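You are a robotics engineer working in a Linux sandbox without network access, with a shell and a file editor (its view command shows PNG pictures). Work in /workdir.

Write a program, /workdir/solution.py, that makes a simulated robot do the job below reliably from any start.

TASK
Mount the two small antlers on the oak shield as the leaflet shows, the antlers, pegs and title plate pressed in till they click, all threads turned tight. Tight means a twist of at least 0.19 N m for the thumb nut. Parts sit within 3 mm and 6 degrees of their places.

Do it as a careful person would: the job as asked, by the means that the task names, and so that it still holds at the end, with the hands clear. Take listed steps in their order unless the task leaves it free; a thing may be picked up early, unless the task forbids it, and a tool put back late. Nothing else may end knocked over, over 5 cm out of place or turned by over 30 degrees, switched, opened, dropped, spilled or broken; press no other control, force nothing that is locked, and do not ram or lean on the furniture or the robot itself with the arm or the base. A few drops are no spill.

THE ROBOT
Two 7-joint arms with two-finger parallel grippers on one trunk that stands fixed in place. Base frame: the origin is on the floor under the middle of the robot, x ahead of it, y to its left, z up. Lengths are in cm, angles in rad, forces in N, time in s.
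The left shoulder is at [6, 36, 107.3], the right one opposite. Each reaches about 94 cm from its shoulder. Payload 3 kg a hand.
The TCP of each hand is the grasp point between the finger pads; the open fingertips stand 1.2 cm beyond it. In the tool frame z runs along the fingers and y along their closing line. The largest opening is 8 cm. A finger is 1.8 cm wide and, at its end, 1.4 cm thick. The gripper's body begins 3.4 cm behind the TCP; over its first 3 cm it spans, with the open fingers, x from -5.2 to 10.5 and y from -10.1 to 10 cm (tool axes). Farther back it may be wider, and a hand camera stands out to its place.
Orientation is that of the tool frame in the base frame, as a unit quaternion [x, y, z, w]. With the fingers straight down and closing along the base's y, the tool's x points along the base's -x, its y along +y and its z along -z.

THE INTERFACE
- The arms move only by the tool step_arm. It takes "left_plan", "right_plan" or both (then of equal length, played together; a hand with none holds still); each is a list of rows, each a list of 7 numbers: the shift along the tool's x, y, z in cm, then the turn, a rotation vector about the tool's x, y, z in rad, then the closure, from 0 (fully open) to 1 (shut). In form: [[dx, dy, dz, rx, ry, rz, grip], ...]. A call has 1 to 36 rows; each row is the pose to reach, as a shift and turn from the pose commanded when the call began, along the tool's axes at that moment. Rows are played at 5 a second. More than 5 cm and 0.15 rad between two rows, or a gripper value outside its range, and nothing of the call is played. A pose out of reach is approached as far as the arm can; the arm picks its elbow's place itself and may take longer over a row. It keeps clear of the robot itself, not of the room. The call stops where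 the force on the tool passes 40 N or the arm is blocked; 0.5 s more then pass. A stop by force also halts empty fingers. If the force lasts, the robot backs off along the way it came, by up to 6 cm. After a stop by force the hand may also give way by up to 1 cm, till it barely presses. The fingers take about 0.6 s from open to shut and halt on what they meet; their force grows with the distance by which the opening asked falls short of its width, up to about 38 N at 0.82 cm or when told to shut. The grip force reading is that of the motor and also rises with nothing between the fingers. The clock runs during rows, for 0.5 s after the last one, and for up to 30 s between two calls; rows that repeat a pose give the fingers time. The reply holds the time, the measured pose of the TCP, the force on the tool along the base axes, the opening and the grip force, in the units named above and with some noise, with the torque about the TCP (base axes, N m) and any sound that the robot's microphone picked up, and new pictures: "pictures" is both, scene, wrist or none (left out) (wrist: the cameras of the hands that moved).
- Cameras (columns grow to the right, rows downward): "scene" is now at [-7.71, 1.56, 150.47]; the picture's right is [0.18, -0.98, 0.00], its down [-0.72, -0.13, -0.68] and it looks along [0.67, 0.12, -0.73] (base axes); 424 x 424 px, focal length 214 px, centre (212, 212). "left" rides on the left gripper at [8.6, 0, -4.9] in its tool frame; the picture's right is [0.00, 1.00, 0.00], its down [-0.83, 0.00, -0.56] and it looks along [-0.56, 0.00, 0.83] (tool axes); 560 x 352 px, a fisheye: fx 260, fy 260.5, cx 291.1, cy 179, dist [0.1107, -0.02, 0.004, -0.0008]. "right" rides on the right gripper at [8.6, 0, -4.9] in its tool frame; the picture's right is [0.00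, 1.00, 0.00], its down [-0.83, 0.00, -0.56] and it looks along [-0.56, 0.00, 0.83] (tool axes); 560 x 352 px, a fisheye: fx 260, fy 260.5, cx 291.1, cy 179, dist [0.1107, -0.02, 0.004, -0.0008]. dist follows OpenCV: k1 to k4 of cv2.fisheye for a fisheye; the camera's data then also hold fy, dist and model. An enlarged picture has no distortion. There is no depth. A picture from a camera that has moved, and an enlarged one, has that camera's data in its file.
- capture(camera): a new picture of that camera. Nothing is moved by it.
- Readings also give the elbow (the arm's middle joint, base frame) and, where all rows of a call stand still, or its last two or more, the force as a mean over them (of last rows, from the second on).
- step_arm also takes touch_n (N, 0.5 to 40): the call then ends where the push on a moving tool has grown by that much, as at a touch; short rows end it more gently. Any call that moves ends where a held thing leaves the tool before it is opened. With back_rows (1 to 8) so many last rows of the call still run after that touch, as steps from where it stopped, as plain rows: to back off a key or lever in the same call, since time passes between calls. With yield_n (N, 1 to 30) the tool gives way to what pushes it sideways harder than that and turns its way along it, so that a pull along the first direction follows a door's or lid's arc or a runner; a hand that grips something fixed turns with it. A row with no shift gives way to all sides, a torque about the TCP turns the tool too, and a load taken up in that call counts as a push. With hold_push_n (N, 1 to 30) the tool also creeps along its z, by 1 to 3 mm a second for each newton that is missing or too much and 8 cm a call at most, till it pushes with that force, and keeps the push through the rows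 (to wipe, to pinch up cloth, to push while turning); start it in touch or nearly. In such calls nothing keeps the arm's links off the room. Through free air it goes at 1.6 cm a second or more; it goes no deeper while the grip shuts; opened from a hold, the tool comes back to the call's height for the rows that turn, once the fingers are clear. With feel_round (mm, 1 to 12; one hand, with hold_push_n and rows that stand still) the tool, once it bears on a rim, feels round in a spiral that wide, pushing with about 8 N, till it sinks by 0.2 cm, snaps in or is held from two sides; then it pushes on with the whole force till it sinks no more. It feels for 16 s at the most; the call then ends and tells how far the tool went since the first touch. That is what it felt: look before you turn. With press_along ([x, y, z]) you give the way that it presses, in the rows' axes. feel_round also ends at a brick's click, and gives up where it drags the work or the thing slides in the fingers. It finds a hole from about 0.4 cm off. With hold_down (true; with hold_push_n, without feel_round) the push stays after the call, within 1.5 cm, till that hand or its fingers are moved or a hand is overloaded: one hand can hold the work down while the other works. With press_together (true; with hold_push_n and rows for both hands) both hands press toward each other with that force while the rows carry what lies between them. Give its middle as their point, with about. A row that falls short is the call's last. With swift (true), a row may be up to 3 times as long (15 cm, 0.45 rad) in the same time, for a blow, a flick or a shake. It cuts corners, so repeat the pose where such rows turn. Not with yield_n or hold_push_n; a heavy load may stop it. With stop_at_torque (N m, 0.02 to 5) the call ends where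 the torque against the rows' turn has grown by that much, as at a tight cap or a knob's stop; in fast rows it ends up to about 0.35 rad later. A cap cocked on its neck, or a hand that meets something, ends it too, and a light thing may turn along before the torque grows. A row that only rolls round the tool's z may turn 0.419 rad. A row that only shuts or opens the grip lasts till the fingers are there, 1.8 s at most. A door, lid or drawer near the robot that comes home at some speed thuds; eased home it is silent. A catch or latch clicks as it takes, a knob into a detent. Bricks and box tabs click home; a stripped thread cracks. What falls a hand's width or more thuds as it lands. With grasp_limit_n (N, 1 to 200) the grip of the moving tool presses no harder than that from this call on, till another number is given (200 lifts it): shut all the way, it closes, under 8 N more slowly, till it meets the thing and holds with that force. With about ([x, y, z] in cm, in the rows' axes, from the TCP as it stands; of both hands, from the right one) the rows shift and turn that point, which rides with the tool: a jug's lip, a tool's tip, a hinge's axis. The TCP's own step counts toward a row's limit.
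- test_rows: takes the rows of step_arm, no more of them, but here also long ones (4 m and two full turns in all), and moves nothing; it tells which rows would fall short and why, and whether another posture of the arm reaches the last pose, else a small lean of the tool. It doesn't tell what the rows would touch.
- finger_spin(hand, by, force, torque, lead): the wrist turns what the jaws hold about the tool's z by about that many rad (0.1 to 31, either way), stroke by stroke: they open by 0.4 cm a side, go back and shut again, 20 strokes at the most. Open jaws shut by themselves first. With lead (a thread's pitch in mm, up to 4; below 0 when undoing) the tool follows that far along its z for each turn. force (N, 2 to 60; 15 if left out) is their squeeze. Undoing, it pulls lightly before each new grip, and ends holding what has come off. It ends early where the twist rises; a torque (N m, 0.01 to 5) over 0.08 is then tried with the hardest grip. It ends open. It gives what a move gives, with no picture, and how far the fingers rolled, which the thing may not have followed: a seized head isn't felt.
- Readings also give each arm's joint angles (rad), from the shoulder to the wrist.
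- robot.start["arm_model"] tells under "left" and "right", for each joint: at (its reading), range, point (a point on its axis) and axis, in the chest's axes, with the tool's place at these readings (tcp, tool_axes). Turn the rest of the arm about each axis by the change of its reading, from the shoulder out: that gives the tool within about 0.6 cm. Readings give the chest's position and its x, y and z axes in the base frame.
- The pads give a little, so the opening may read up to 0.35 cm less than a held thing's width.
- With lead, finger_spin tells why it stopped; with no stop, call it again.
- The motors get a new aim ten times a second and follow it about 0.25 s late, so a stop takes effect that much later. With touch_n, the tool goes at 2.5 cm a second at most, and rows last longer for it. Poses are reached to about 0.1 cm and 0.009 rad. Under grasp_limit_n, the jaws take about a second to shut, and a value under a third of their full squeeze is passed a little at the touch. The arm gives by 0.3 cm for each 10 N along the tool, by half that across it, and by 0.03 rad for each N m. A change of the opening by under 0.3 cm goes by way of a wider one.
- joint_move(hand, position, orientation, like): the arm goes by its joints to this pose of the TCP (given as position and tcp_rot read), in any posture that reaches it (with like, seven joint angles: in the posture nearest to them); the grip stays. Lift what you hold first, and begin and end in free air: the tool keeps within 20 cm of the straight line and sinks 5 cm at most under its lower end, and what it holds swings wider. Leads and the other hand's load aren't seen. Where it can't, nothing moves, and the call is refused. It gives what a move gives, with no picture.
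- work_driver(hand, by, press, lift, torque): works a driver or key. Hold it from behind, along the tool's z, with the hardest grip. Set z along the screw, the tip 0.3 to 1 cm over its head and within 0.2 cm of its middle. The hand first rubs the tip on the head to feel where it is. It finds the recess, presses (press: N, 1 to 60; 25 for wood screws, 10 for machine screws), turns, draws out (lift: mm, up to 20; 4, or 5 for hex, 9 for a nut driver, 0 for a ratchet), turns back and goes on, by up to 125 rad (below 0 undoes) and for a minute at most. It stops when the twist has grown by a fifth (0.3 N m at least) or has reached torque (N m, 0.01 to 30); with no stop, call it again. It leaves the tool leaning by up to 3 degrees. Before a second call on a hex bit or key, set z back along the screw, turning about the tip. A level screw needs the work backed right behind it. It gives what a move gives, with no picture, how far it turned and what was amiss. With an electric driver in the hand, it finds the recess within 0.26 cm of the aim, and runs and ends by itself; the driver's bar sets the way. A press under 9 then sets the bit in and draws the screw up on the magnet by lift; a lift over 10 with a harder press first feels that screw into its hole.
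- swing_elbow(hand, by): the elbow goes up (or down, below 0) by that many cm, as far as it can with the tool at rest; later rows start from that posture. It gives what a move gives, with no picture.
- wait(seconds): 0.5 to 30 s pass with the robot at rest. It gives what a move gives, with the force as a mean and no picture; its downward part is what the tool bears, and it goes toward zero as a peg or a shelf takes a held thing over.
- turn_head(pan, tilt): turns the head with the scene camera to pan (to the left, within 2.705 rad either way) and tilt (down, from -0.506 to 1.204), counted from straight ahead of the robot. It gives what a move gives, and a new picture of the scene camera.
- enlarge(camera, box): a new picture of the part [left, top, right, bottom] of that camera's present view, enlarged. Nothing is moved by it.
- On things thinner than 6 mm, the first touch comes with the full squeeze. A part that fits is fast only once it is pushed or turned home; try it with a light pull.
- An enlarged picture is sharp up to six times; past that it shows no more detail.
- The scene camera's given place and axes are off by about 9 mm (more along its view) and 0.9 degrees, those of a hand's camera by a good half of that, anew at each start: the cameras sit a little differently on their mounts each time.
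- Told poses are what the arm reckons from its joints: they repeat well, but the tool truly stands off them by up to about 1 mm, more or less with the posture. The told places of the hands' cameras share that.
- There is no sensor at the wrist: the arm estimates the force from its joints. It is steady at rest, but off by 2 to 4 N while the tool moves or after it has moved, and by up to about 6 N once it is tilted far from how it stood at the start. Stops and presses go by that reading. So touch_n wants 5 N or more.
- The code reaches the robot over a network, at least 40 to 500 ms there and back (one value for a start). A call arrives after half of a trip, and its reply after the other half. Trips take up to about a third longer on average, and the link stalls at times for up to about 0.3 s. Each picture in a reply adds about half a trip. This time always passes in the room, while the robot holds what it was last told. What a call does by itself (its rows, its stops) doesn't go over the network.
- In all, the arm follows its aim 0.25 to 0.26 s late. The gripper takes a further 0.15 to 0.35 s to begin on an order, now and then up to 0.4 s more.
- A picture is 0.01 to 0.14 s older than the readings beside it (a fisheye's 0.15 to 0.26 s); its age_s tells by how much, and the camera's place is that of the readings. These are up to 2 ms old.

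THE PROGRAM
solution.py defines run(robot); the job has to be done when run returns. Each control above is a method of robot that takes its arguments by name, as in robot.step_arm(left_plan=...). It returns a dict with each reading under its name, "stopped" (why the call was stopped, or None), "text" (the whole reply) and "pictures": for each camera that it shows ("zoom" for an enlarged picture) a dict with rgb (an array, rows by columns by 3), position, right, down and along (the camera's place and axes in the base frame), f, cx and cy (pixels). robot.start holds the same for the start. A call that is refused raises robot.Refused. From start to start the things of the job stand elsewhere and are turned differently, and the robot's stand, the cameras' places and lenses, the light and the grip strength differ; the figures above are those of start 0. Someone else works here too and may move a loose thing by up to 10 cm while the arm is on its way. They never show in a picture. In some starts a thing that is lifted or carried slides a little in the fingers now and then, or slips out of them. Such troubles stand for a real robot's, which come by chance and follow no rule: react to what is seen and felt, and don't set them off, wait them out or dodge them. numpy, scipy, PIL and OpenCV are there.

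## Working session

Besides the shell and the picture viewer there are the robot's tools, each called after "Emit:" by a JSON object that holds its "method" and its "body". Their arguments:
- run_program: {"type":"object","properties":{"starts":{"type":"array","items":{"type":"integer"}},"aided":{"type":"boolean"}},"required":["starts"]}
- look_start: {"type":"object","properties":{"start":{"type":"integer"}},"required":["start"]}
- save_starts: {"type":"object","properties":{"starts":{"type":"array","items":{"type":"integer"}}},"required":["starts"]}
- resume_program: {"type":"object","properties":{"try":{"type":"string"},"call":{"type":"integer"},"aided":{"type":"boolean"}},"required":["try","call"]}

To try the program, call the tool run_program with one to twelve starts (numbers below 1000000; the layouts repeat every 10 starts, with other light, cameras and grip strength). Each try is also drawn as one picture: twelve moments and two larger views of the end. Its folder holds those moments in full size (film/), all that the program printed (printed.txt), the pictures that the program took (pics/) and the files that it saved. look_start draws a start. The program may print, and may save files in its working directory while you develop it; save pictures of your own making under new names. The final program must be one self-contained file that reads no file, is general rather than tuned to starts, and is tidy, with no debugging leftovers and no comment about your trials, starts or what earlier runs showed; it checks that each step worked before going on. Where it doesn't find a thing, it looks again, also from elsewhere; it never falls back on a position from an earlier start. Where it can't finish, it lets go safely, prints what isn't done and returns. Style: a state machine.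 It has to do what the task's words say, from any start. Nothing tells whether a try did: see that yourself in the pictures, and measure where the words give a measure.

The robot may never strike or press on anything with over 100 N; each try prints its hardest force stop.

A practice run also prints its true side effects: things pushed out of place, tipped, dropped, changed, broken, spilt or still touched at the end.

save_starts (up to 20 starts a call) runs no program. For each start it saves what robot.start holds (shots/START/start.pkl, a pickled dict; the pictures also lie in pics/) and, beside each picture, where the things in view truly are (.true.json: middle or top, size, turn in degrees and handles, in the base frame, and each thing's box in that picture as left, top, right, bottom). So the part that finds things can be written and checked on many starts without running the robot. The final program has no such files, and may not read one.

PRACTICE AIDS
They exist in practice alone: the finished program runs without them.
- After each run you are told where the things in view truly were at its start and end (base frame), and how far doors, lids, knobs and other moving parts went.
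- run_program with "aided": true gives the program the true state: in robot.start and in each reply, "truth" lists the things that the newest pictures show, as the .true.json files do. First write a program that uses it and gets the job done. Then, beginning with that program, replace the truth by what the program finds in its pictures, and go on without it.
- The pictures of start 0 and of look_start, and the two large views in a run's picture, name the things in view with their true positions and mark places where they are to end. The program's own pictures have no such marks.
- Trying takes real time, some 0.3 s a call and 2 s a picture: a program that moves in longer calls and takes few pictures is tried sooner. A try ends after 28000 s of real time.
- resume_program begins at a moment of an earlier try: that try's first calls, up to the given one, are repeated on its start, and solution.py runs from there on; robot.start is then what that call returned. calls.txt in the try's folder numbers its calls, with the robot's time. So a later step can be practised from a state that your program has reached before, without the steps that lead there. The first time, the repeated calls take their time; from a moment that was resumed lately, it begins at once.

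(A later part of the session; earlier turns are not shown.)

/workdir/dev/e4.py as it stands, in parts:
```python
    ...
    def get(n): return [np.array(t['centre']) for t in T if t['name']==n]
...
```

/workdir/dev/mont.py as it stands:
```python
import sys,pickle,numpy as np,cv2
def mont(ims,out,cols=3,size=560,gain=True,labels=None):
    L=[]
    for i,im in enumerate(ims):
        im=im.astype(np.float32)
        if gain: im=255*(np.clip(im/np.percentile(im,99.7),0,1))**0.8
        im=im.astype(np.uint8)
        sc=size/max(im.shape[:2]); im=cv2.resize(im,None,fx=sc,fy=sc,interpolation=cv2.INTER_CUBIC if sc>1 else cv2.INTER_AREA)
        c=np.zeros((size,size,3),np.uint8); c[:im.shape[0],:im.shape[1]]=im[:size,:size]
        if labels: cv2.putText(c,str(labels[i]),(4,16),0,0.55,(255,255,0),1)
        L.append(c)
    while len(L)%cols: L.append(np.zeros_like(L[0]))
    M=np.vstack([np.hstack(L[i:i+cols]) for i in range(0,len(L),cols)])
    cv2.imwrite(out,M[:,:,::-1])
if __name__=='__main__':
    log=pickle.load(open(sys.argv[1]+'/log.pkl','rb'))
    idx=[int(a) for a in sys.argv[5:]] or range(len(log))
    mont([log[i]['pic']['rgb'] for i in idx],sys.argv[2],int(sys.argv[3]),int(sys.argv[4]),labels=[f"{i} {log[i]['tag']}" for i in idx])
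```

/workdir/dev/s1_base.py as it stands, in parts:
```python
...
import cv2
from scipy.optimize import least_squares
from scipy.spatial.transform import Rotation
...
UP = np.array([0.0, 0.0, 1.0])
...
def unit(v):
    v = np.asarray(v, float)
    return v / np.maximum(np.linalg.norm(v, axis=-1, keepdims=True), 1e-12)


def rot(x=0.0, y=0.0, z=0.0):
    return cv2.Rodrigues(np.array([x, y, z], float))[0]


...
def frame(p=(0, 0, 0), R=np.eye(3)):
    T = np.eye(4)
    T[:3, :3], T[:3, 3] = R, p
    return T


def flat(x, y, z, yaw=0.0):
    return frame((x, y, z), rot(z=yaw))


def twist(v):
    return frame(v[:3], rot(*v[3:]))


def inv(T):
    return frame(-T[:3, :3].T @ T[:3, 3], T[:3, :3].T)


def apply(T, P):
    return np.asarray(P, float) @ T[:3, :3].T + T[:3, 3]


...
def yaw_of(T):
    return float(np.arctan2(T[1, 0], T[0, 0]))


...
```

View /workdir/pics/a.png

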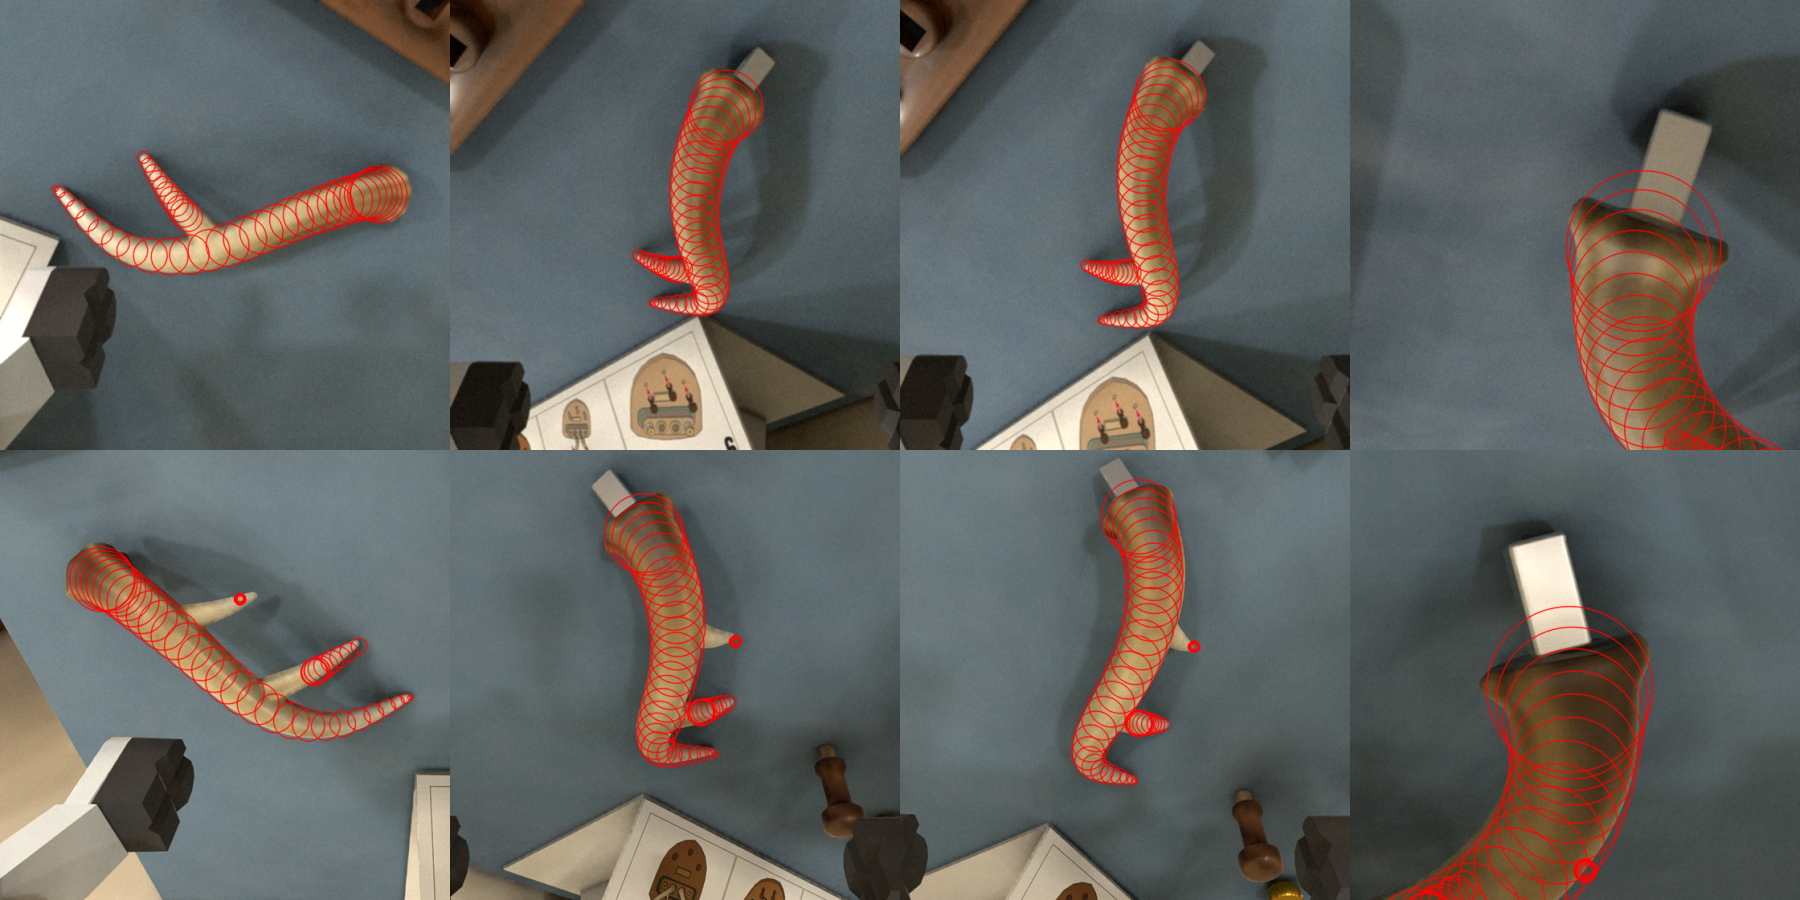

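```bash
cd /workdir; cat > dev/s2_shapes.py <<'E'

# ---------------------------------------------------------------- the kit, in cm

TABLE = 74.0
FACE = 2.0
STUDS = [(-6.2, 6.3), (6.2, 6.3)]
STUD_LENGTH = 5.0
PEG_HOLES = [(-6.2, -3.7), (6.2, -3.7), (0.0, -7.2)]
PLATE_HOLES = [(-2.8, 0.0), (2.8, 0.0)]
BOSSES = [(-2.25, 0.0), (2.25, 0.0)]
BOARD_HOLES = [(-9.3, 3.1), (-3.8, 3.1), (1.7, 3.1)]
SHIELD_HALF = [(0, -11.7), (4.1, -10.3), (7.5, -8.0), (9.9, -4.8), (11.15, -1.0), (11.45, 4.0),
               (11.45, 10.2), (9.5, 12.0), (4.0, 12.9), (0, 13.2)]
PEG_PROFILE = [(0.0, 0.48), (1.2, 0.48), (1.21, 0.9), (1.8, 0.9), (2.25, 0.63), (4.1, 0.66),
               (4.6, 1.2), (5.4, 1.2), (5.65, 0.95), (5.8, 0.4)]
BEAM = [(0.0, 0.0, 1.0, 1.2), (0.12, 0.25, 1.98, 1.1), (0.91, 0.98, 3.57, 1.05), (2.58, 2.45, 4.98, 0.97),
        (5.04, 4.7, 6.04, 0.93), (7.22, 8.27, 7.0, 0.75), (6.81, 11.9, 8.21, 0.48), (6.1, 13.4, 8.8, 0.17)]
TINE = [(4.2, 6.45, 6.6, 0.6), (3.5, 8.2, 6.9, 0.45), (2.66, 10.09, 7.09, 0.17)]
BROW = [(0.8, 2.7, 4.5, 0.55), (0.4, 3.9, 4.9, 0.42), (0.1, 5.1, 5.0, 0.17)]
TENON = (0.48, 1.85)


def circle(r, x=0.0, y=0.0, n=32):
    a = np.arange(n) * 2 * np.pi / n
    return np.c_[x + r * np.cos(a), y + r * np.sin(a)]


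def oblong(a, b, r=0.0, x=0.0, y=0.0):
    """Outline of a rectangle with half sides a and b and corners of radius r."""
    points = []
    for k, (sx, sy) in enumerate([(1, 1), (-1, 1), (-1, -1), (1, -1)]):
        for t in (np.linspace(0, 1, 7) if r else [0.5]):
            angle = (k + t) * np.pi / 2
            points.append((x + sx * (a - r) + r * np.cos(angle), y + sy * (b - r) + r * np.sin(angle)))
    return np.array(points)


def along(outline, step):
    """Evenly spread points on a closed outline, and the directions there."""
    a = np.asarray(outline, float)
    d = np.roll(a, -1, 0) - a
    length = np.linalg.norm(d, axis=1)
    ends = np.cumsum(length)
    n = max(20, int(ends[-1] / step))
    s = (np.arange(n) + 0.5) * ends[-1] / n
    k = np.searchsorted(ends, s)
    return a[k] + d[k] * (1 - (ends[k] - s) / length[k])[:, None], unit(d[k])


def level(points, z):
    points = np.asarray(points, float)
    return np.c_[points, np.full(len(points), float(z))]


class Shape:
    """What a kind of thing looks like and what room it takes, in its own frame."""

    def __init__(self, colour, round_=False):
        self.colour, self.round = colour, round_
        self.edges = np.zeros((0, 13))      # point, tangent, both faces' normals, weight
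        self.rings = np.zeros((0, 9))       # middle, axis, radius, slope, weight
        self.balls = np.zeros((0, 4))       # solid spheres, which hide what is behind them
        self.inside = np.zeros((0, 3))      # points that show the thing's colour
        self.outside = np.zeros((0, 3))     # points beside it
        self.pieces = []                    # surface points of its convex pieces
        self.rest = np.eye(4)               # its pose when it lies on a level support at the origin

    @property
    def body(self):
        return np.vstack(self.pieces)

    def rim(self, outline, z, face=1, weight=1.0, step=0.3):
        """The upper (face 1) or lower (face -1) edge of an upright wall."""
        p, t = along(outline, step)
        n = len(p)
        rows = np.c_[level(p, z), level(t, 0), np.tile(UP * face, (n, 1)),
                     level(t[:, ::-1] * [1, -1], 0), np.full(n, weight)]
        self.edges = np.vstack([self.edges, rows])

    def hole(self, outline, z, weight=1.0, step=0.15):
        self.rim(outline[::-1], z, 1, weight, step)

    def line(self, a, b, first, second, weight=1.0, n=16):
        a, b = np.array(a, float), np.array(b, float)
        p = a + np.linspace(0.06, 0.94, n)[:, None] * (b - a)
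        self.edges = np.vstack([self.edges, np.c_[p, np.tile(np.r_[unit(b - a), first, second, weight], (n, 1))]])

    def prism(self, outline, low, high, step=0.8):
        p = along(outline, step)[0]
        middle = p.mean(0)
        cap = [level(along(middle + (np.asarray(outline) - middle) * s, 1.5 * step)[0], high)
               for s in np.arange(0, 1, 1.5 * step / np.abs(p - middle).max(0).min())]
        self.pieces.append(np.vstack([level(p, z) for z in np.linspace(low, high, 2 + int((high - low) / step))] + cap))

    def probes(self, outline, z, inset, outset, n=24):
        length = np.linalg.norm(np.roll(outline, -1, 0) - outline, axis=1).sum()
        p, t = along(outline, length / n)
        out = t[:, ::-1] * [1, -1]
        self.inside = np.vstack([self.inside, level(p - inset * out, z)])
        self.outside = np.vstack([self.outside, level(p + outset * out, z)])

    def lathe(self, profile, x=0.0, y=0.0, weight=1.0, step=0.15):
        """The side of an upright turned shape with a profile of (height, radius)."""
        for (z0, r0), (z1, r1) in zip(profile[:-1], profile[1:]):
            n = int(round((z1 - z0) / step))
            for t in (np.arange(n) + 0.5) / max(n, 1):
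                row = [x, y, z0 + t * (z1 - z0), 0, 0, 1, r0 + t * (r1 - r0), (r1 - r0) / (z1 - z0), weight]
                self.rings = np.vstack([self.rings, row])

    def tube(self, knots, weight=1.0, each=6):
        """A smooth tapering tube through knots of (x, y, z, radius)."""
        spline = CubicSpline(np.arange(len(knots)), np.asarray(knots, float))
        s = np.linspace(0, len(knots) - 1, each * (len(knots) - 1) + 1)
        p, d = spline(s), spline(s, 1)
        speed = np.linalg.norm(d[:, :3], axis=1)
        self.rings = np.vstack([self.rings, np.c_[p[:, :3], unit(d[:, :3]), p[:, 3], d[:, 3] / speed,
                                                  np.full(len(s), weight)]])
        self.balls = np.vstack([self.balls, p])
        self.inside = np.vstack([self.inside, p[1:-1:2, :3]])
        star = np.vstack([np.eye(3), -np.eye(3)])
        for k in range(0, len(s) - 1, each):
            self.pieces.append(np.vstack([q[:3] + q[3] * star for q in p[k:k + each + 1:2]]))

    def contour(self, eye):
        """Points and tangents of the edges seen from eye, with weights that are 0 where hidden."""
        e, r = self.edges, self.rings
        view = unit(eye - e[:, :3])
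        seen = np.maximum((view * e[:, 6:9]).sum(1), (view * e[:, 9:12]).sum(1)) > 0.06
        points, tangents, weights = [e[:, :3]], [e[:, 3:6]], [e[:, 12] * seen]
        w = eye - r[:, :3]
        height = (w * r[:, 3:6]).sum(1)
        across = w - height[:, None] * r[:, 3:6]
        cos = (r[:, 6] + r[:, 7] * height) / np.maximum(np.linalg.norm(across, axis=1), 1e-6)
        seen, cos = np.abs(cos) < 0.97, np.clip(cos, -1, 1)[:, None]
        u = unit(across)
        for side in (-1, 1):
            out = cos * u + side * np.sqrt(1 - cos ** 2) * np.cross(r[:, 3:6], u)
            p = r[:, :3] + r[:, 6:7] * out
            points.append(p)
            tangents.append(unit(np.cross(out - r[:, 7:8] * r[:, 3:6], eye - p)))
            weights.append(r[:, 8] * seen)
        points, tangents, weights = np.vstack(points), np.vstack(tangents), np.concatenate(weights)
        if len(self.balls):
            ray = unit(eye - points)
            to = self.balls[None, :, :3] - points[:, None]
            depth = (to * ray[:, None]).sum(2)
            miss = np.linalg.norm(to - np.maximum(depth, 0)[..., None] * ray[:, None], axis=2)
            weights = weights * ~(miss < 0.9 * self.balls[:, 3]).any(1)
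        return points, tangents, weights


def make_shield():
    s = Shape('oak')
    outline = np.array(SHIELD_HALF + [(-x, y) for x, y in SHIELD_HALF[-2:0:-1]])
    s.rim(outline, FACE, step=0.4)
    s.rim(outline, 0.0, -1, 0.3, 0.8)
    for x, y in PEG_HOLES:
        s.hole(circle(0.52, x, y), FACE)
    for x, y in PLATE_HOLES:
        s.hole(circle(0.26, x, y), FACE, 0.6)
    s.prism(outline, 0, FACE, 1.2)
    for x, y in STUDS:
        s.prism(circle(0.3, x, y), FACE, FACE + STUD_LENGTH)
    s.probes(outline, FACE, 1.2, 1.5, 40)
    s.inside = np.vstack([s.inside, level(circle(5, 0, 1, 10), FACE)])
    return s


def make_sheet(colour, a, b, r, thick, windows=()):
    s = Shape(colour)
    outline = oblong(a, b, r)
    s.rim(outline, thick)
    s.rim(outline, 0.0, -1, 0.4, 0.5)
    for x, _ in STUDS:
        s.hole(circle(0.365, x), thick, 2.0, 0.08)
    for x, _ in windows:
        s.hole(circle(1.15, x), thick, 1.0, 0.2)
    s.prism(outline, 0, thick)
    s.probes(outline, thick, 0.6, 0.9, 36)
    return s


def make_block():
    s = Shape('walnut')
    outline = oblong(8.1, 2.5, 1.9)
    s.rim(oblong(8.0, 2.4, 1.8), 2.45, 1, 0.4)
    s.rim(oblong(8.05, 2.45, 1.85), 0.1, -1, 0.3, 0.5)
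    for x, _ in STUDS:
        s.hole(circle(0.365, x), 2.6, 2.0, 0.08)
    for x, _ in BOSSES:
        s.hole(oblong(0.52, 0.52, 0, x), 3.5, 2.0, 0.12)
        s.prism(circle(1.05, x), 2.6, 3.5)
    s.prism(outline, 0, 2.6)
    s.probes(outline, 2.0, 0.8, 1.4, 36)
    return s


def make_ring(colour, outer, inner, thick):
    s = Shape(colour, True)
    s.rim(circle(outer, n=64), thick, step=0.12)
    s.rim(circle(outer, n=64), 0.0, -1, 0.5, 0.15)
    s.hole(circle(inner, n=48), thick, step=0.1)
    s.prism(circle(outer), 0, thick)
    s.probes(circle(outer), thick, (outer - inner) / 2, 0.6)
    s.outside = np.vstack([s.outside, level(circle(inner / 3, n=6), thick)])
    return s


def make_nut():
    s = Shape('brass', True)
    s.rim(circle(1.14, n=64), 1.6, step=0.12)
    s.rim(circle(1.2, n=64), 0.55, -1, 0.6, 0.15)
    s.hole(circle(0.325), 1.6, 1.5, 0.07)
    s.lathe([(0.6, 1.21), (1.5, 1.21)], weight=0.6)
    s.prism(circle(1.22), 0, 1.6)
    s.probes(circle(1.2), 1.4, 0.4, 0.9)
    return s


def make_plate():
    s = Shape('brass')
    outline = oblong(3.6, 1.2)
    s.rim(oblong(3.57, 1.17), 1.67, step=0.15)
    s.rim(oblong(3.57, 1.17), 1.23, -1, 0.6, 0.2)
    s.rim(oblong(3.3, 1.0), 1.7, step=0.15)
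    s.prism(outline, 1.2, 1.7)
    for x, _ in PLATE_HOLES:
        s.prism(circle(0.22, x), 0, 1.2)
    s.probes(outline, 1.7, 0.35, 0.7, 28)
    return s


def make_peg():
    s = Shape('walnut', True)
    s.lathe(PEG_PROFILE, step=0.1)
    s.rim(circle(0.48), 0.0, -1, 1.0, 0.1)
    s.rim(circle(0.9), 1.2, -1, 1.0, 0.15)
    s.rim(circle(1.2), 4.6, -1, 0.6, 0.2)
    s.rim(circle(1.17), 5.5, 1, 0.4, 0.2)
    s.balls = np.array([(0, 0, z, r) for z, r in ((1.7, 0.75), (2.3, 0.63), (2.9, 0.64), (3.5, 0.65), (4.1, 0.7))]
                       + [(x, y, 5.0, 0.55) for x, y in circle(0.62, n=12)]
                       + [(x, y, 1.5, 0.32) for x, y in circle(0.58, n=14)] + [(0, 0, 5.0, 0.85)])
    s.prism(circle(0.48), 0, 1.2)
    s.prism(circle(0.9), 1.2, 4.4)
    s.prism(circle(1.2), 4.4, 5.8)
    s.probes(circle(1.2), 5.1, 0.5, 0.9)
    s.inside = np.vstack([s.inside, [(0, 0, z) for z in np.linspace(1.5, 4.5, 14)]])
    return s


def make_antler(side, tines):
    """side is 1 for the antler that spreads toward its own +x, -1 for its mirror image."""
    s = Shape('bone')
    for knots in [BEAM] + tines:
        s.tube(np.array(knots) * [side, 1, 1, 1])
    h, length = TENON
    sides = [np.array(n, float) for n in ((1, 0, 0), (0, 1, 0), (-1, 0, 0), (0, -1, 0))]
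    for a, b in zip(sides, sides[1:] + sides[:1]):
        corner = h * (a + b)
        s.line(corner - length * UP, corner, a, b, 2.0, 20)
        s.line(corner - length * UP, h * (a - b) - length * UP, a, -UP, 2.0, 10)
    s.balls = np.vstack([s.balls, [(x, y, 0.25, 0.45) for x, y in circle(1.15, n=20)]])
    s.prism(oblong(h, h), -length, 0)
    s.prism(circle(1.55), 0, 0.7)
    s.rest = frame((0, 0, 1.6), rot(y=-0.288 * side) @ rot(x=-0.779))
    spine = apply(s.rest, s.inside[:21:2])
    out = unit(np.cross(np.gradient(spine, axis=0), UP))
    s.outside = apply(inv(s.rest), np.vstack([spine + 2.0 * side * out, spine[:3] - 2.0 * side * out[:3]]))
    return s


def make_board():
    s = Shape('pine')
    outline = oblong(12.5, 5.5, 0.4)
    s.rim(outline, 1.5, step=0.4)
    s.rim(outline, 0.0, -1, 0.3, 0.8)
    for x, y in BOARD_HOLES:
        s.hole(circle(0.57, x, y), 1.5)
    for x in (5.2, 10.8):
        s.hole(circle(0.34, x, 3.1), 1.5, 0.6)
    s.prism(outline, 0, 1.5, 1.0)
    s.prism(oblong(12.3, 0.7, 0, 0, -2.7), 1.5, 2.3)
    s.probes(outline, 1.5, 0.7, 1.5, 40)
    s.inside = np.vstack([s.inside, [(x, 0.5, 1.5) for x in np.linspace(-10, 10, 9)]])
    return s


SHAPES = {
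    'shield': make_shield(), 'board': make_board(),
    'pad': make_sheet('felt', 9.3, 3.0, 2.2, 0.5), 'cover': make_sheet('oak', 8.1, 2.5, 1.9, 0.4, BOSSES),
    'block': make_block(), 'washer': make_ring('steel', 1.25, 0.335, 0.4),
    'collar': make_ring('brass', 1.74, 1.11, 0.6), 'nut': make_nut(), 'plate': make_plate(), 'peg': make_peg(),
    'forked antler': make_antler(-1, [TINE]), 'three-point antler': make_antler(1, [TINE, BROW]),
}

E
sed -i 's/^from scipy.optimize import least_squares/from scipy.interpolate import CubicSpline\nfrom scipy.optimize import least_squares/' dev/s1_base.py
cat > dev/s3_vision.py <<'E'

# ---------------------------------------------------------------- pictures

MOUNT = frame((8.59, 0.0, -4.86), rot(y=-0.5974) @ rot(z=np.pi / 2))
OPPONENT = np.array([[0.33, 0.33, 0.33], [0.7, 0.0, -0.7], [-0.6, 1.2, -0.6]], np.float32)
FINGER = np.array([(x, y, z) for x in np.linspace(-0.95, 0.95, 3) for y in (0.0, 1.4) for z in (-0.6, 0.3, 1.25)])
FINGER_ROOT = np.array([(x, y, z) for x in np.linspace(-1.1, 1.1, 3)
                        for y, z in ((0.7, -0.6), (1.4, -0.6), (1.3, -2.0), (2.6, -2.0), (1.1, -3.5), (2.6, -3.5))])


class Camera:
    """A hand's camera: the correction of its told place, and the table's colour as it sees it."""

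    def __init__(self):
        self.fix = np.eye(4)
        self.table = None


class View:
    """One picture of a hand's camera."""

    def __init__(self, picture, camera, width):
        self.camera, self.width, self.rgb = camera, width, picture['rgb']
        axes = np.array([picture['right'], picture['down'], picture['along']], float).T
        self.told = frame(picture['position'], Rotation.from_matrix(axes).as_matrix())
        self.tool = self.told @ inv(MOUNT)
        self.f = np.array([picture['f'], picture.get('fy', picture['f'])])
        self.centre = np.array([picture['cx'], picture['cy']]) - 0.5
        self.dist = picture.get('dist')
        self.size = np.array(self.rgb.shape[1::-1])
        self.feat = cv2.GaussianBlur(self.rgb.astype(np.float32) @ OPPONENT.T, (0, 0), 0.8)
        grain = self.feat - cv2.GaussianBlur(self.feat, (0, 0), 2.0)
        self.noise = float(np.median(np.linalg.norm(grain, axis=2)))
        self.cache = {}

    @property
    def pose(self):
        return self.told @ self.camera.fix

    def project(self, points, pose=None):
        return lens(apply(inv(self.pose if pose is None else pose), points), self.f, self.centre, self.dist)

    def scale(self, point):
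        """Pixels for each cm at this point."""
        return self.f[0] / np.linalg.norm(point - self.pose[:3, 3])

    def within(self, uv, margin=3):
        return (uv > margin).all(-1) & (uv < self.size - 1 - margin).all(-1)

    def pick(self, image, uv):
        q = np.clip(np.rint(uv), 0, self.size - 1).astype(int)
        return image[q[..., 1], q[..., 0]]

    def clear(self, covers=()):
        """A mask of what neither the fingers nor the given (shape, pose) pairs hide."""
        pieces = [apply(self.tool, (p + [0, self.width / 2, 0]) * [1, s, 1])
                  for p in (FINGER, FINGER_ROOT) for s in (-1, 1)]
        pieces += [apply(T, p) for shape, T in covers for p in shape.pieces]
        mask = np.zeros(self.rgb.shape[:2], np.uint8)
        for piece in pieces:
            ahead = apply(inv(self.pose), piece)[:, 2] > 0.3
            if ahead.sum() > 2:
                uv = np.clip(self.project(piece[ahead]), -3000, 3000)
                cv2.fillConvexPoly(mask, cv2.convexHull(uv.astype(np.int32)), 1)
        return cv2.dilate(mask, np.ones((7, 7), np.uint8)) == 0

    def slopes(self, blur):
        """Products of the colour gradients, relative to the brightness, at this blur."""
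        blur = round(2 ** (round(2 * np.log2(max(blur, 0.7))) / 2), 2)
        if blur not in self.cache:
            smooth = cv2.GaussianBlur(self.feat, (0, 0), blur)
            gain = np.hypot(blur, 1.2) * 2.5 / (smooth[..., :1] + 8)
            gy, gx = (g * gain for g in np.gradient(smooth, axis=(0, 1)))
            self.cache[blur] = np.stack([(gx * gx).sum(2), (gx * gy).sum(2), (gy * gy).sum(2)], -1)
        return self.cache[blur]

    def find_edges(self, uv, normal, reach):
        """How far along each normal the nearest strong edge lies, and how much to trust it."""
        s = np.arange(-np.ceil(reach) - 1.5, np.ceil(reach) + 1.6, 0.5)
        tangent = normal[:, ::-1] * [1, -1]
        profile = 0
        for side in (-1.5, 0.0, 1.5):
            q = ((uv + side * tangent)[:, None] + s[None, :, None] * normal[:, None]).astype(np.float32)
            profile = profile + cv2.remap(self.feat, q[..., 0], q[..., 1], cv2.INTER_LINEAR,
                                          borderMode=cv2.BORDER_REPLICATE) / 3
        slope = np.linalg.norm(profile[:, 4:] - profile[:, :-4], axis=2)
        s = s[2:-2]
        peak = (slope[:, 1:-1] >= slope[:, :-2]) & (slope[:, 1:-1] > slope[:, 2:])
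        k = 1 + np.argmax(slope[:, 1:-1] * peak * np.exp(-(s[1:-1] / reach) ** 2), 1)
        i = np.arange(len(uv))
        a, b, c = slope[i, k - 1], slope[i, k], slope[i, k + 1]
        offset = s[k] + 0.25 * np.clip((a - c) / np.minimum(a - 2 * b + c, -1e-6), -1, 1)
        floor = 2.0 * self.noise + 0.02 * profile[..., 0].mean(1)
        return offset, np.clip(b / floor - 0.8, 0, 1) * peak[i, k - 1]


def lens(v, f, centre, dist):
    """Pixels of points given in a camera's own frame."""
    if dist is None:
        return v[..., :2] / np.maximum(v[..., 2:], 1e-3) * f + centre
    r = np.maximum(np.linalg.norm(v[..., :2], axis=-1, keepdims=True), 1e-9)
    a = np.minimum(np.arctan2(r, v[..., 2:]), 1.6)
    a2 = a * a
    return v[..., :2] / r * a * (1 + a2 * (dist[0] + a2 * (dist[1] + a2 * (dist[2] + a2 * dist[3])))) * f + centre


def outline_in(view, mask, shape, T, pivot):
    """The shape's visible edge points: pixels, normals, weights, motion with a twist about pivot, own places."""
    own, tangents, weights = shape.contour(apply(inv(T), view.pose[:3, 3]))
    total = weights.sum()
    points = apply(T, own)
    uv = view.project(points)
    keep = (weights > 0) & view.within(uv, 5) & view.pick(mask, uv)
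    points, uv = points[keep], uv[keep]
    normal = unit(view.project(points + 0.01 * tangents[keep] @ T[:3, :3].T) - uv)[:, ::-1] * [1, -1]
    axes = pivot[:3, :3].T
    moves = [np.tile(a, (len(points), 1)) for a in axes] + [np.cross(a, points - pivot[:3, 3]) for a in axes]
    motion = np.stack([(view.project(points + 1e-3 * m) - uv) * 1e3 for m in moves], -1)
    return uv, normal, weights[keep], motion, own[keep], weights[keep].sum() / max(total, 1e-9)


def moved(T, pivot, x):
    return pivot @ twist(x) @ inv(pivot) @ T


def search(shape, T, views, masks, pivot, span, step):
    """The pose on a grid of twists about pivot whose edges lie best on those of the pictures."""
    arm = np.abs(apply(inv(pivot) @ T, shape.body)).max(0)
    lever = np.r_[1, 1, 1, np.hypot(arm[1], arm[2]), np.hypot(arm[0], arm[2]), np.hypot(arm[0], arm[1])]
    while np.prod(2 * np.ceil(span * lever / step) + 1) > 6000:
        step *= 1.15
    grid = np.stack(np.meshgrid(*[np.linspace(-s, s, 2 * int(np.ceil(s * k / step)) + 1)
                                  for s, k in zip(span, lever)]), -1).reshape(-1, 6)
    score, total = np.zeros(len(grid)), 1e-9
    for view, mask in zip(views, masks):
        uv, n, w, motion, _, _ = outline_in(view, mask, shape, T, pivot)
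        some = slice(None, None, 1 + len(uv) // 220)
        uv, n, w, motion = uv[some], n[some], w[some], motion[some]
        j = view.pick(view.slopes(0.45 * step * view.scale(T[:3, 3])), uv + np.einsum('nak,mk->mna', motion, grid))
        strength = np.sqrt(np.maximum((j * np.c_[n[:, 0] ** 2, 2 * n[:, 0] * n[:, 1], n[:, 1] ** 2]).sum(2), 0))
        score += (strength / (strength + 0.2)) @ w
        total += w.sum()
    score = score / total - 0.01 * ((grid / np.maximum(span, 1e-9)) ** 2).sum(1)
    return moved(T, pivot, grid[np.argmax(score)]), step


class Fit:
    """A pose, the share of the visible edges that agree with it, and the share that is visible."""

    def __init__(self, pose, match, seen, pairs):
        self.pose, self.match, self.seen, self.pairs = pose, match, seen, pairs


def refine(shape, T, views, masks, pivot, sigma, reach=0.2):
    """Least squares on the edges; sigma is how far each part of the twist about pivot is trusted."""
    sigma = np.maximum(np.asarray(sigma, float), 1e-6)
    x, start = np.zeros(6), T
    for shrink in (1.0, 1.0, 0.7, 0.5, 0.35, 0.25, 0.2, 0.2):
        rows, pairs, seen = [np.zeros((0, 9))], [], 0.0
        for view, mask in zip(views, masks):
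            uv, n, w, motion, own, share = outline_in(view, mask, shape, T, pivot)
            seen = max(seen, share)
            if len(uv):
                pixels = max(2.5, shrink * reach * view.scale(T[:3, 3]))
                offset, trust = view.find_edges(uv, n, pixels)
                rows.append(np.c_[np.einsum('na,nak->nk', n, motion), offset, w * trust, np.full(len(w), pixels)])
                pairs.append((view, own, uv + offset[:, None] * n, n, w, trust, offset))
        rows = np.vstack(rows)
        A, b, weight, dx = rows[:, :6], rows[:, 6], rows[:, 7], np.zeros(6)
        for k in range(5):
            w = 0.1 * weight / (1 + ((b - A @ dx) / (rows[:, 8] * (0.6 if k < 2 else 0.3))) ** 2)
            dx = np.linalg.solve((A.T * w) @ A + np.diag(sigma ** -2), (A.T * w) @ b - x / sigma ** 2)
        x += dx
        T = moved(start, pivot, x)
    agree = sum((w * trust * (np.abs(offset) < max(1.5, 0.035 * view.scale(T[:3, 3])))).sum()
                for view, _, _, _, w, trust, offset in pairs)
    return Fit(T, agree / max(sum(p[4].sum() for p in pairs), 1e-9), seen, pairs)


def fit(shape, T, views, span, sigma, pivot=None, covers=(), step=0.2):
    """Finds a shape's pose near T: on a grid of twists within span first, then finely."""
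    masks = [view.clear(covers) for view in views]
    span = np.array(span, float)
    own = pivot is None
    while span.any():
        pivot = frame(apply(T, shape.body).mean(0)) if own else pivot
        T, used = search(shape, T, views, masks, pivot, span, step)
        span = span * 0.35 * (used > 1.4 * step)
    pivot = frame(apply(T, shape.body).mean(0)) if own else pivot
    return refine(shape, T, views, masks, pivot, sigma, step)

E
cat > dev/off.py <<'E'
"""offline helpers"""
import sys,pickle,glob,os
sys.path.insert(0,'/workdir/dev')
import numpy as np
np.set_printoptions(precision=3,suppress=True,linewidth=170)
for f in sorted(glob.glob('/workdir/dev/s[1-8]_*.py')): exec(compile(open(f).read(),f,'exec'))
from mont import mont
def bright(im): 
    im=im.astype(np.float32); return (255*np.clip(im/np.percentile(im,99.7),0,1)**0.75).astype(np.uint8)
def draw(view,items,crop=None,zoom=1):
    im=bright(view.rgb); im=cv2.resize(im,None,fx=zoom,fy=zoom,interpolation=cv2.INTER_CUBIC); U=[]
    for shape,T in items:
        uv,n,w,_,_,_=outline_in(view,view.clear(),shape,T,T); U.append(uv)
        if not len(uv): continue
        off,tr=view.find_edges(uv,n,2.5)
        for u,o,t in zip(uv,off,tr): cv2.circle(im,tuple(int(a) for a in np.round(((u+.5)*zoom-.5)*4)),3,(0,255,255) if t>.5 and abs(o)<1.5 else (255,0,0),-1,cv2.LINE_AA,2)
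    if crop and sum(map(len,U)):
        U=np.vstack(U)*zoom; c=(U.min(0)+U.max(0))/2; h=(U.max(0)-U.min(0)).max()*0.6
        im=im[max(0,int(c[1]-h)):int(c[1]+h),max(0,int(c[0]-h)):int(c[0]+h)]
    return im
E
cat > dev/m5.py <<'E'
from off import *
log=pickle.load(open('runs/007_start7/log.pkl','rb')); CAL=pickle.load(open('dev/cal7.pkl','rb'))
cams={h:Camera() for h in CAL}
for h in CAL: cams[h].fix=CAL[h]
V=[View(e['pic'],cams[e['hand']],8.0) for e in log]
print(MOUNT,[round(v.noise,2) for v in V[::8]])
r=np.radians
P={'shield':(flat(68.986,19.091,73.9,r(-86.64)),range(6)),'pad':(flat(59.7,44.1,75.5,r(-87)),[6,7,8]),'cover':(flat(68.7,44.6,75.5,r(-87)),[6,9,10,11]),'block':(flat(77.5,42.3,73.9,r(-92)),[10,12,13,14]),
'board':(flat(65.9,-12.5,74,r(-90)),range(25,31)),'washer':(flat(63.1,-8.3,76.3),[31,32,33]),'collar':(flat(63.1,-21.8,76.3),[34,35]),'plate':(flat(75.8,-24.1,74,r(103)),[37,38,39]),'peg':(flat(57.5,-23.2,74),[40,41,42]),'nut':(flat(78,1.1,74),[43,44,45]),
'forked antler':(flat(86.825,49.652,74,r(-172))@SHAPES['forked antler'].rest,range(15,25)),'three-point antler':(flat(82.85,-21.62,74,r(-8))@SHAPES['three-point antler'].rest,range(46,56))}
if __name__=='__main__':
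  import time
  ims=[]
  for n,(T,vs) in P.items():
    t=time.time(); f=fit(SHAPES[n],T,[V[i] for i in vs],[.4,.4,0,0,0,0 if SHAPES[n].round else .04],[1,1,1,0,0,0 if SHAPES[n].round else 1])
    print(n,f.pose[:3,3],round(np.degrees(yaw_of(f.pose)),2),round(f.match,2),round(f.seen,2),round(time.time()-t,2))
    ims.append(draw(V[vs[-1] if n in('peg','plate','nut') else vs[1]],[(SHAPES[n],f.pose)],True,2))
  mont(ims,'pics/a.png',4,480,gain=False)
E
python3 dev/m5.py
```

```text
[[ 0.    -0.827 -0.562  8.59 ]
 [ 1.     0.     0.     0.   ]
 [ 0.    -0.562  0.827 -4.86 ]
 [ 0.     0.     0.     1.   ]] [0.62, 0.64, 0.62, 0.56, 0.44, 0.45, 0.45]/workdir/dev/s2_shapes.py:47: RuntimeWarning: invalid value encountered in divide
  return a[k] + d[k] * (1 - (ends[k] - s) / length[k])[:, None], unit(d[k])
Traceback (most recent call last):
  File "/workdir/dev/m5.py", line 15, in <module>
    t=time.time(); f=fit(SHAPES[n],T,[V[i] for i in vs],[.4,.4,0,0,0,0 if SHAPES[n].round else .04],[1,1,1,0,0,0 if SHAPES[n].round else 1])
                     ~~~^^^^^^^^^^^^^^^^^^^^^^^^^^^^^^^^^^^^^^^^^^^^^^^^^^^^^^^^^^^^^^^^^^^^^^^^^^^^^^^^^^^^^^^^^^^^^^^^^^^^^^^^^^^^^^^^^^^^
  File "/workdir/dev/s3_vision.py", line 187, in fit
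    T, used = search(shape, T, views, masks, pivot, span, step)
              ~~~~~~^^^^^^^^^^^^^^^^^^^^^^^^^^^^^^^^^^^^^^^^^^^
  File "/workdir/dev/s3_vision.py", line 132, in search
    grid = np.stack(np.meshgrid(*[np.linspace(-s, s, 2 * int(np.ceil(s * k / step)) + 1)
                                                         ~~~^^^^^^^^^^^^^^^^^^^^^^^
ValueError: cannot convert float NaN to integer
```

View /workdir/pics/a.png

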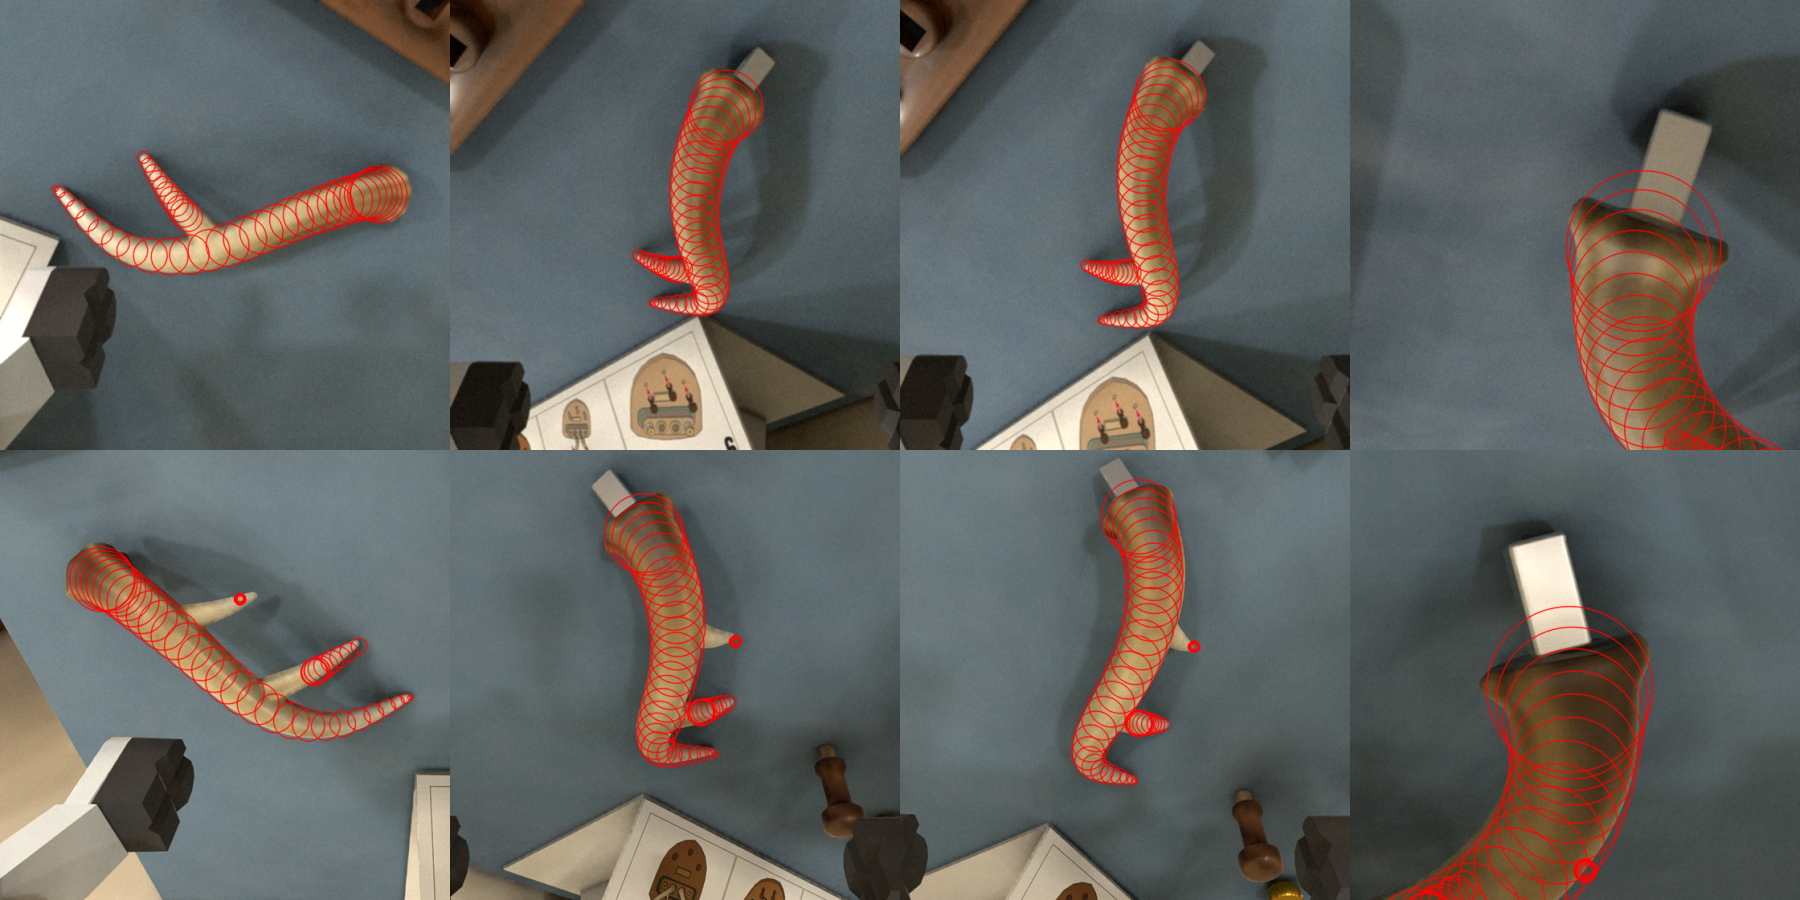

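```bash
cd /workdir; python3 - <<'E'
s=open('dev/s2_shapes.py').read()
a=s.index("    def prism("); b=s.index("    def probes(")
s=s[:a]+'''    def prism(self, outline, low, high, step=0.8):
        wall = along(outline, step, 8)[0]
        grid = np.stack(np.meshgrid(*[np.arange(a + step, b, 1.5 * step) for a, b in zip(wall.min(0), wall.max(0))]), -1)
        cap = [p for p in grid.reshape(-1, 2) if covers_point(outline, p)]
        levels = np.linspace(low, high, 2 + int((high - low) / step))
        self.pieces.append(np.vstack([level(wall, z) for z in levels] + [level(np.reshape(cap, (-1, 2)), high)]))

'''+s[b:]
s=s.replace("def along(outline, step):","def along(outline, step, least=20):").replace("n = max(20, int(ends[-1] / step))","n = max(least, int(ends[-1] / step))")
s=s.replace("def level(points, z):",'''def covers_point(outline, point, margin=0.0):
    return cv2.pointPolygonTest(np.asarray(outline, np.float32), (float(point[0]), float(point[1])), True) > -margin


def level(points, z):''')
open('dev/s2_shapes.py','w').write(s)
E
python3 dev/m5.py
```

```text
[[ 0.    -0.827 -0.562  8.59 ]
 [ 1.     0.     0.     0.   ]
 [ 0.    -0.562  0.827 -4.86 ]
 [ 0.     0.     0.     1.   ]] [0.62, 0.64, 0.62, 0.56, 0.44, 0.45, 0.45]
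shield [69.021 19.108 73.806] -86.49 0.9 1.0 0.31
pad [59.735 44.133 75.443] -86.57 0.85 1.0 0.15
cover [68.721 44.685 75.449] -86.55 0.88 1.0 0.18
block [77.511 42.396 73.909] -92.11 0.69 1.0 0.18
board [ 66.04  -12.601  73.96 ] -90.93 0.79 1.0 0.28
washer [63.247 -8.306 76.308] 0.0 0.69 1.0 0.13
collar [ 63.212 -21.819  76.139] 0.0 0.76 1.0 0.1
plate [ 75.857 -24.211  74.036] 102.39 0.57 1.0 0.16
peg [ 57.61  -23.212  74.   ] 0.0 0.48 1.0 0.15
nut [78.008  0.909 74.152] 0.0 0.72 1.0 0.13
forked antler [86.859 49.654 75.495] -172.25 0.67 1.0 0.51
three-point antler [ 82.827 -21.649  75.662] -8.74 0.54 1.0 0.54
```

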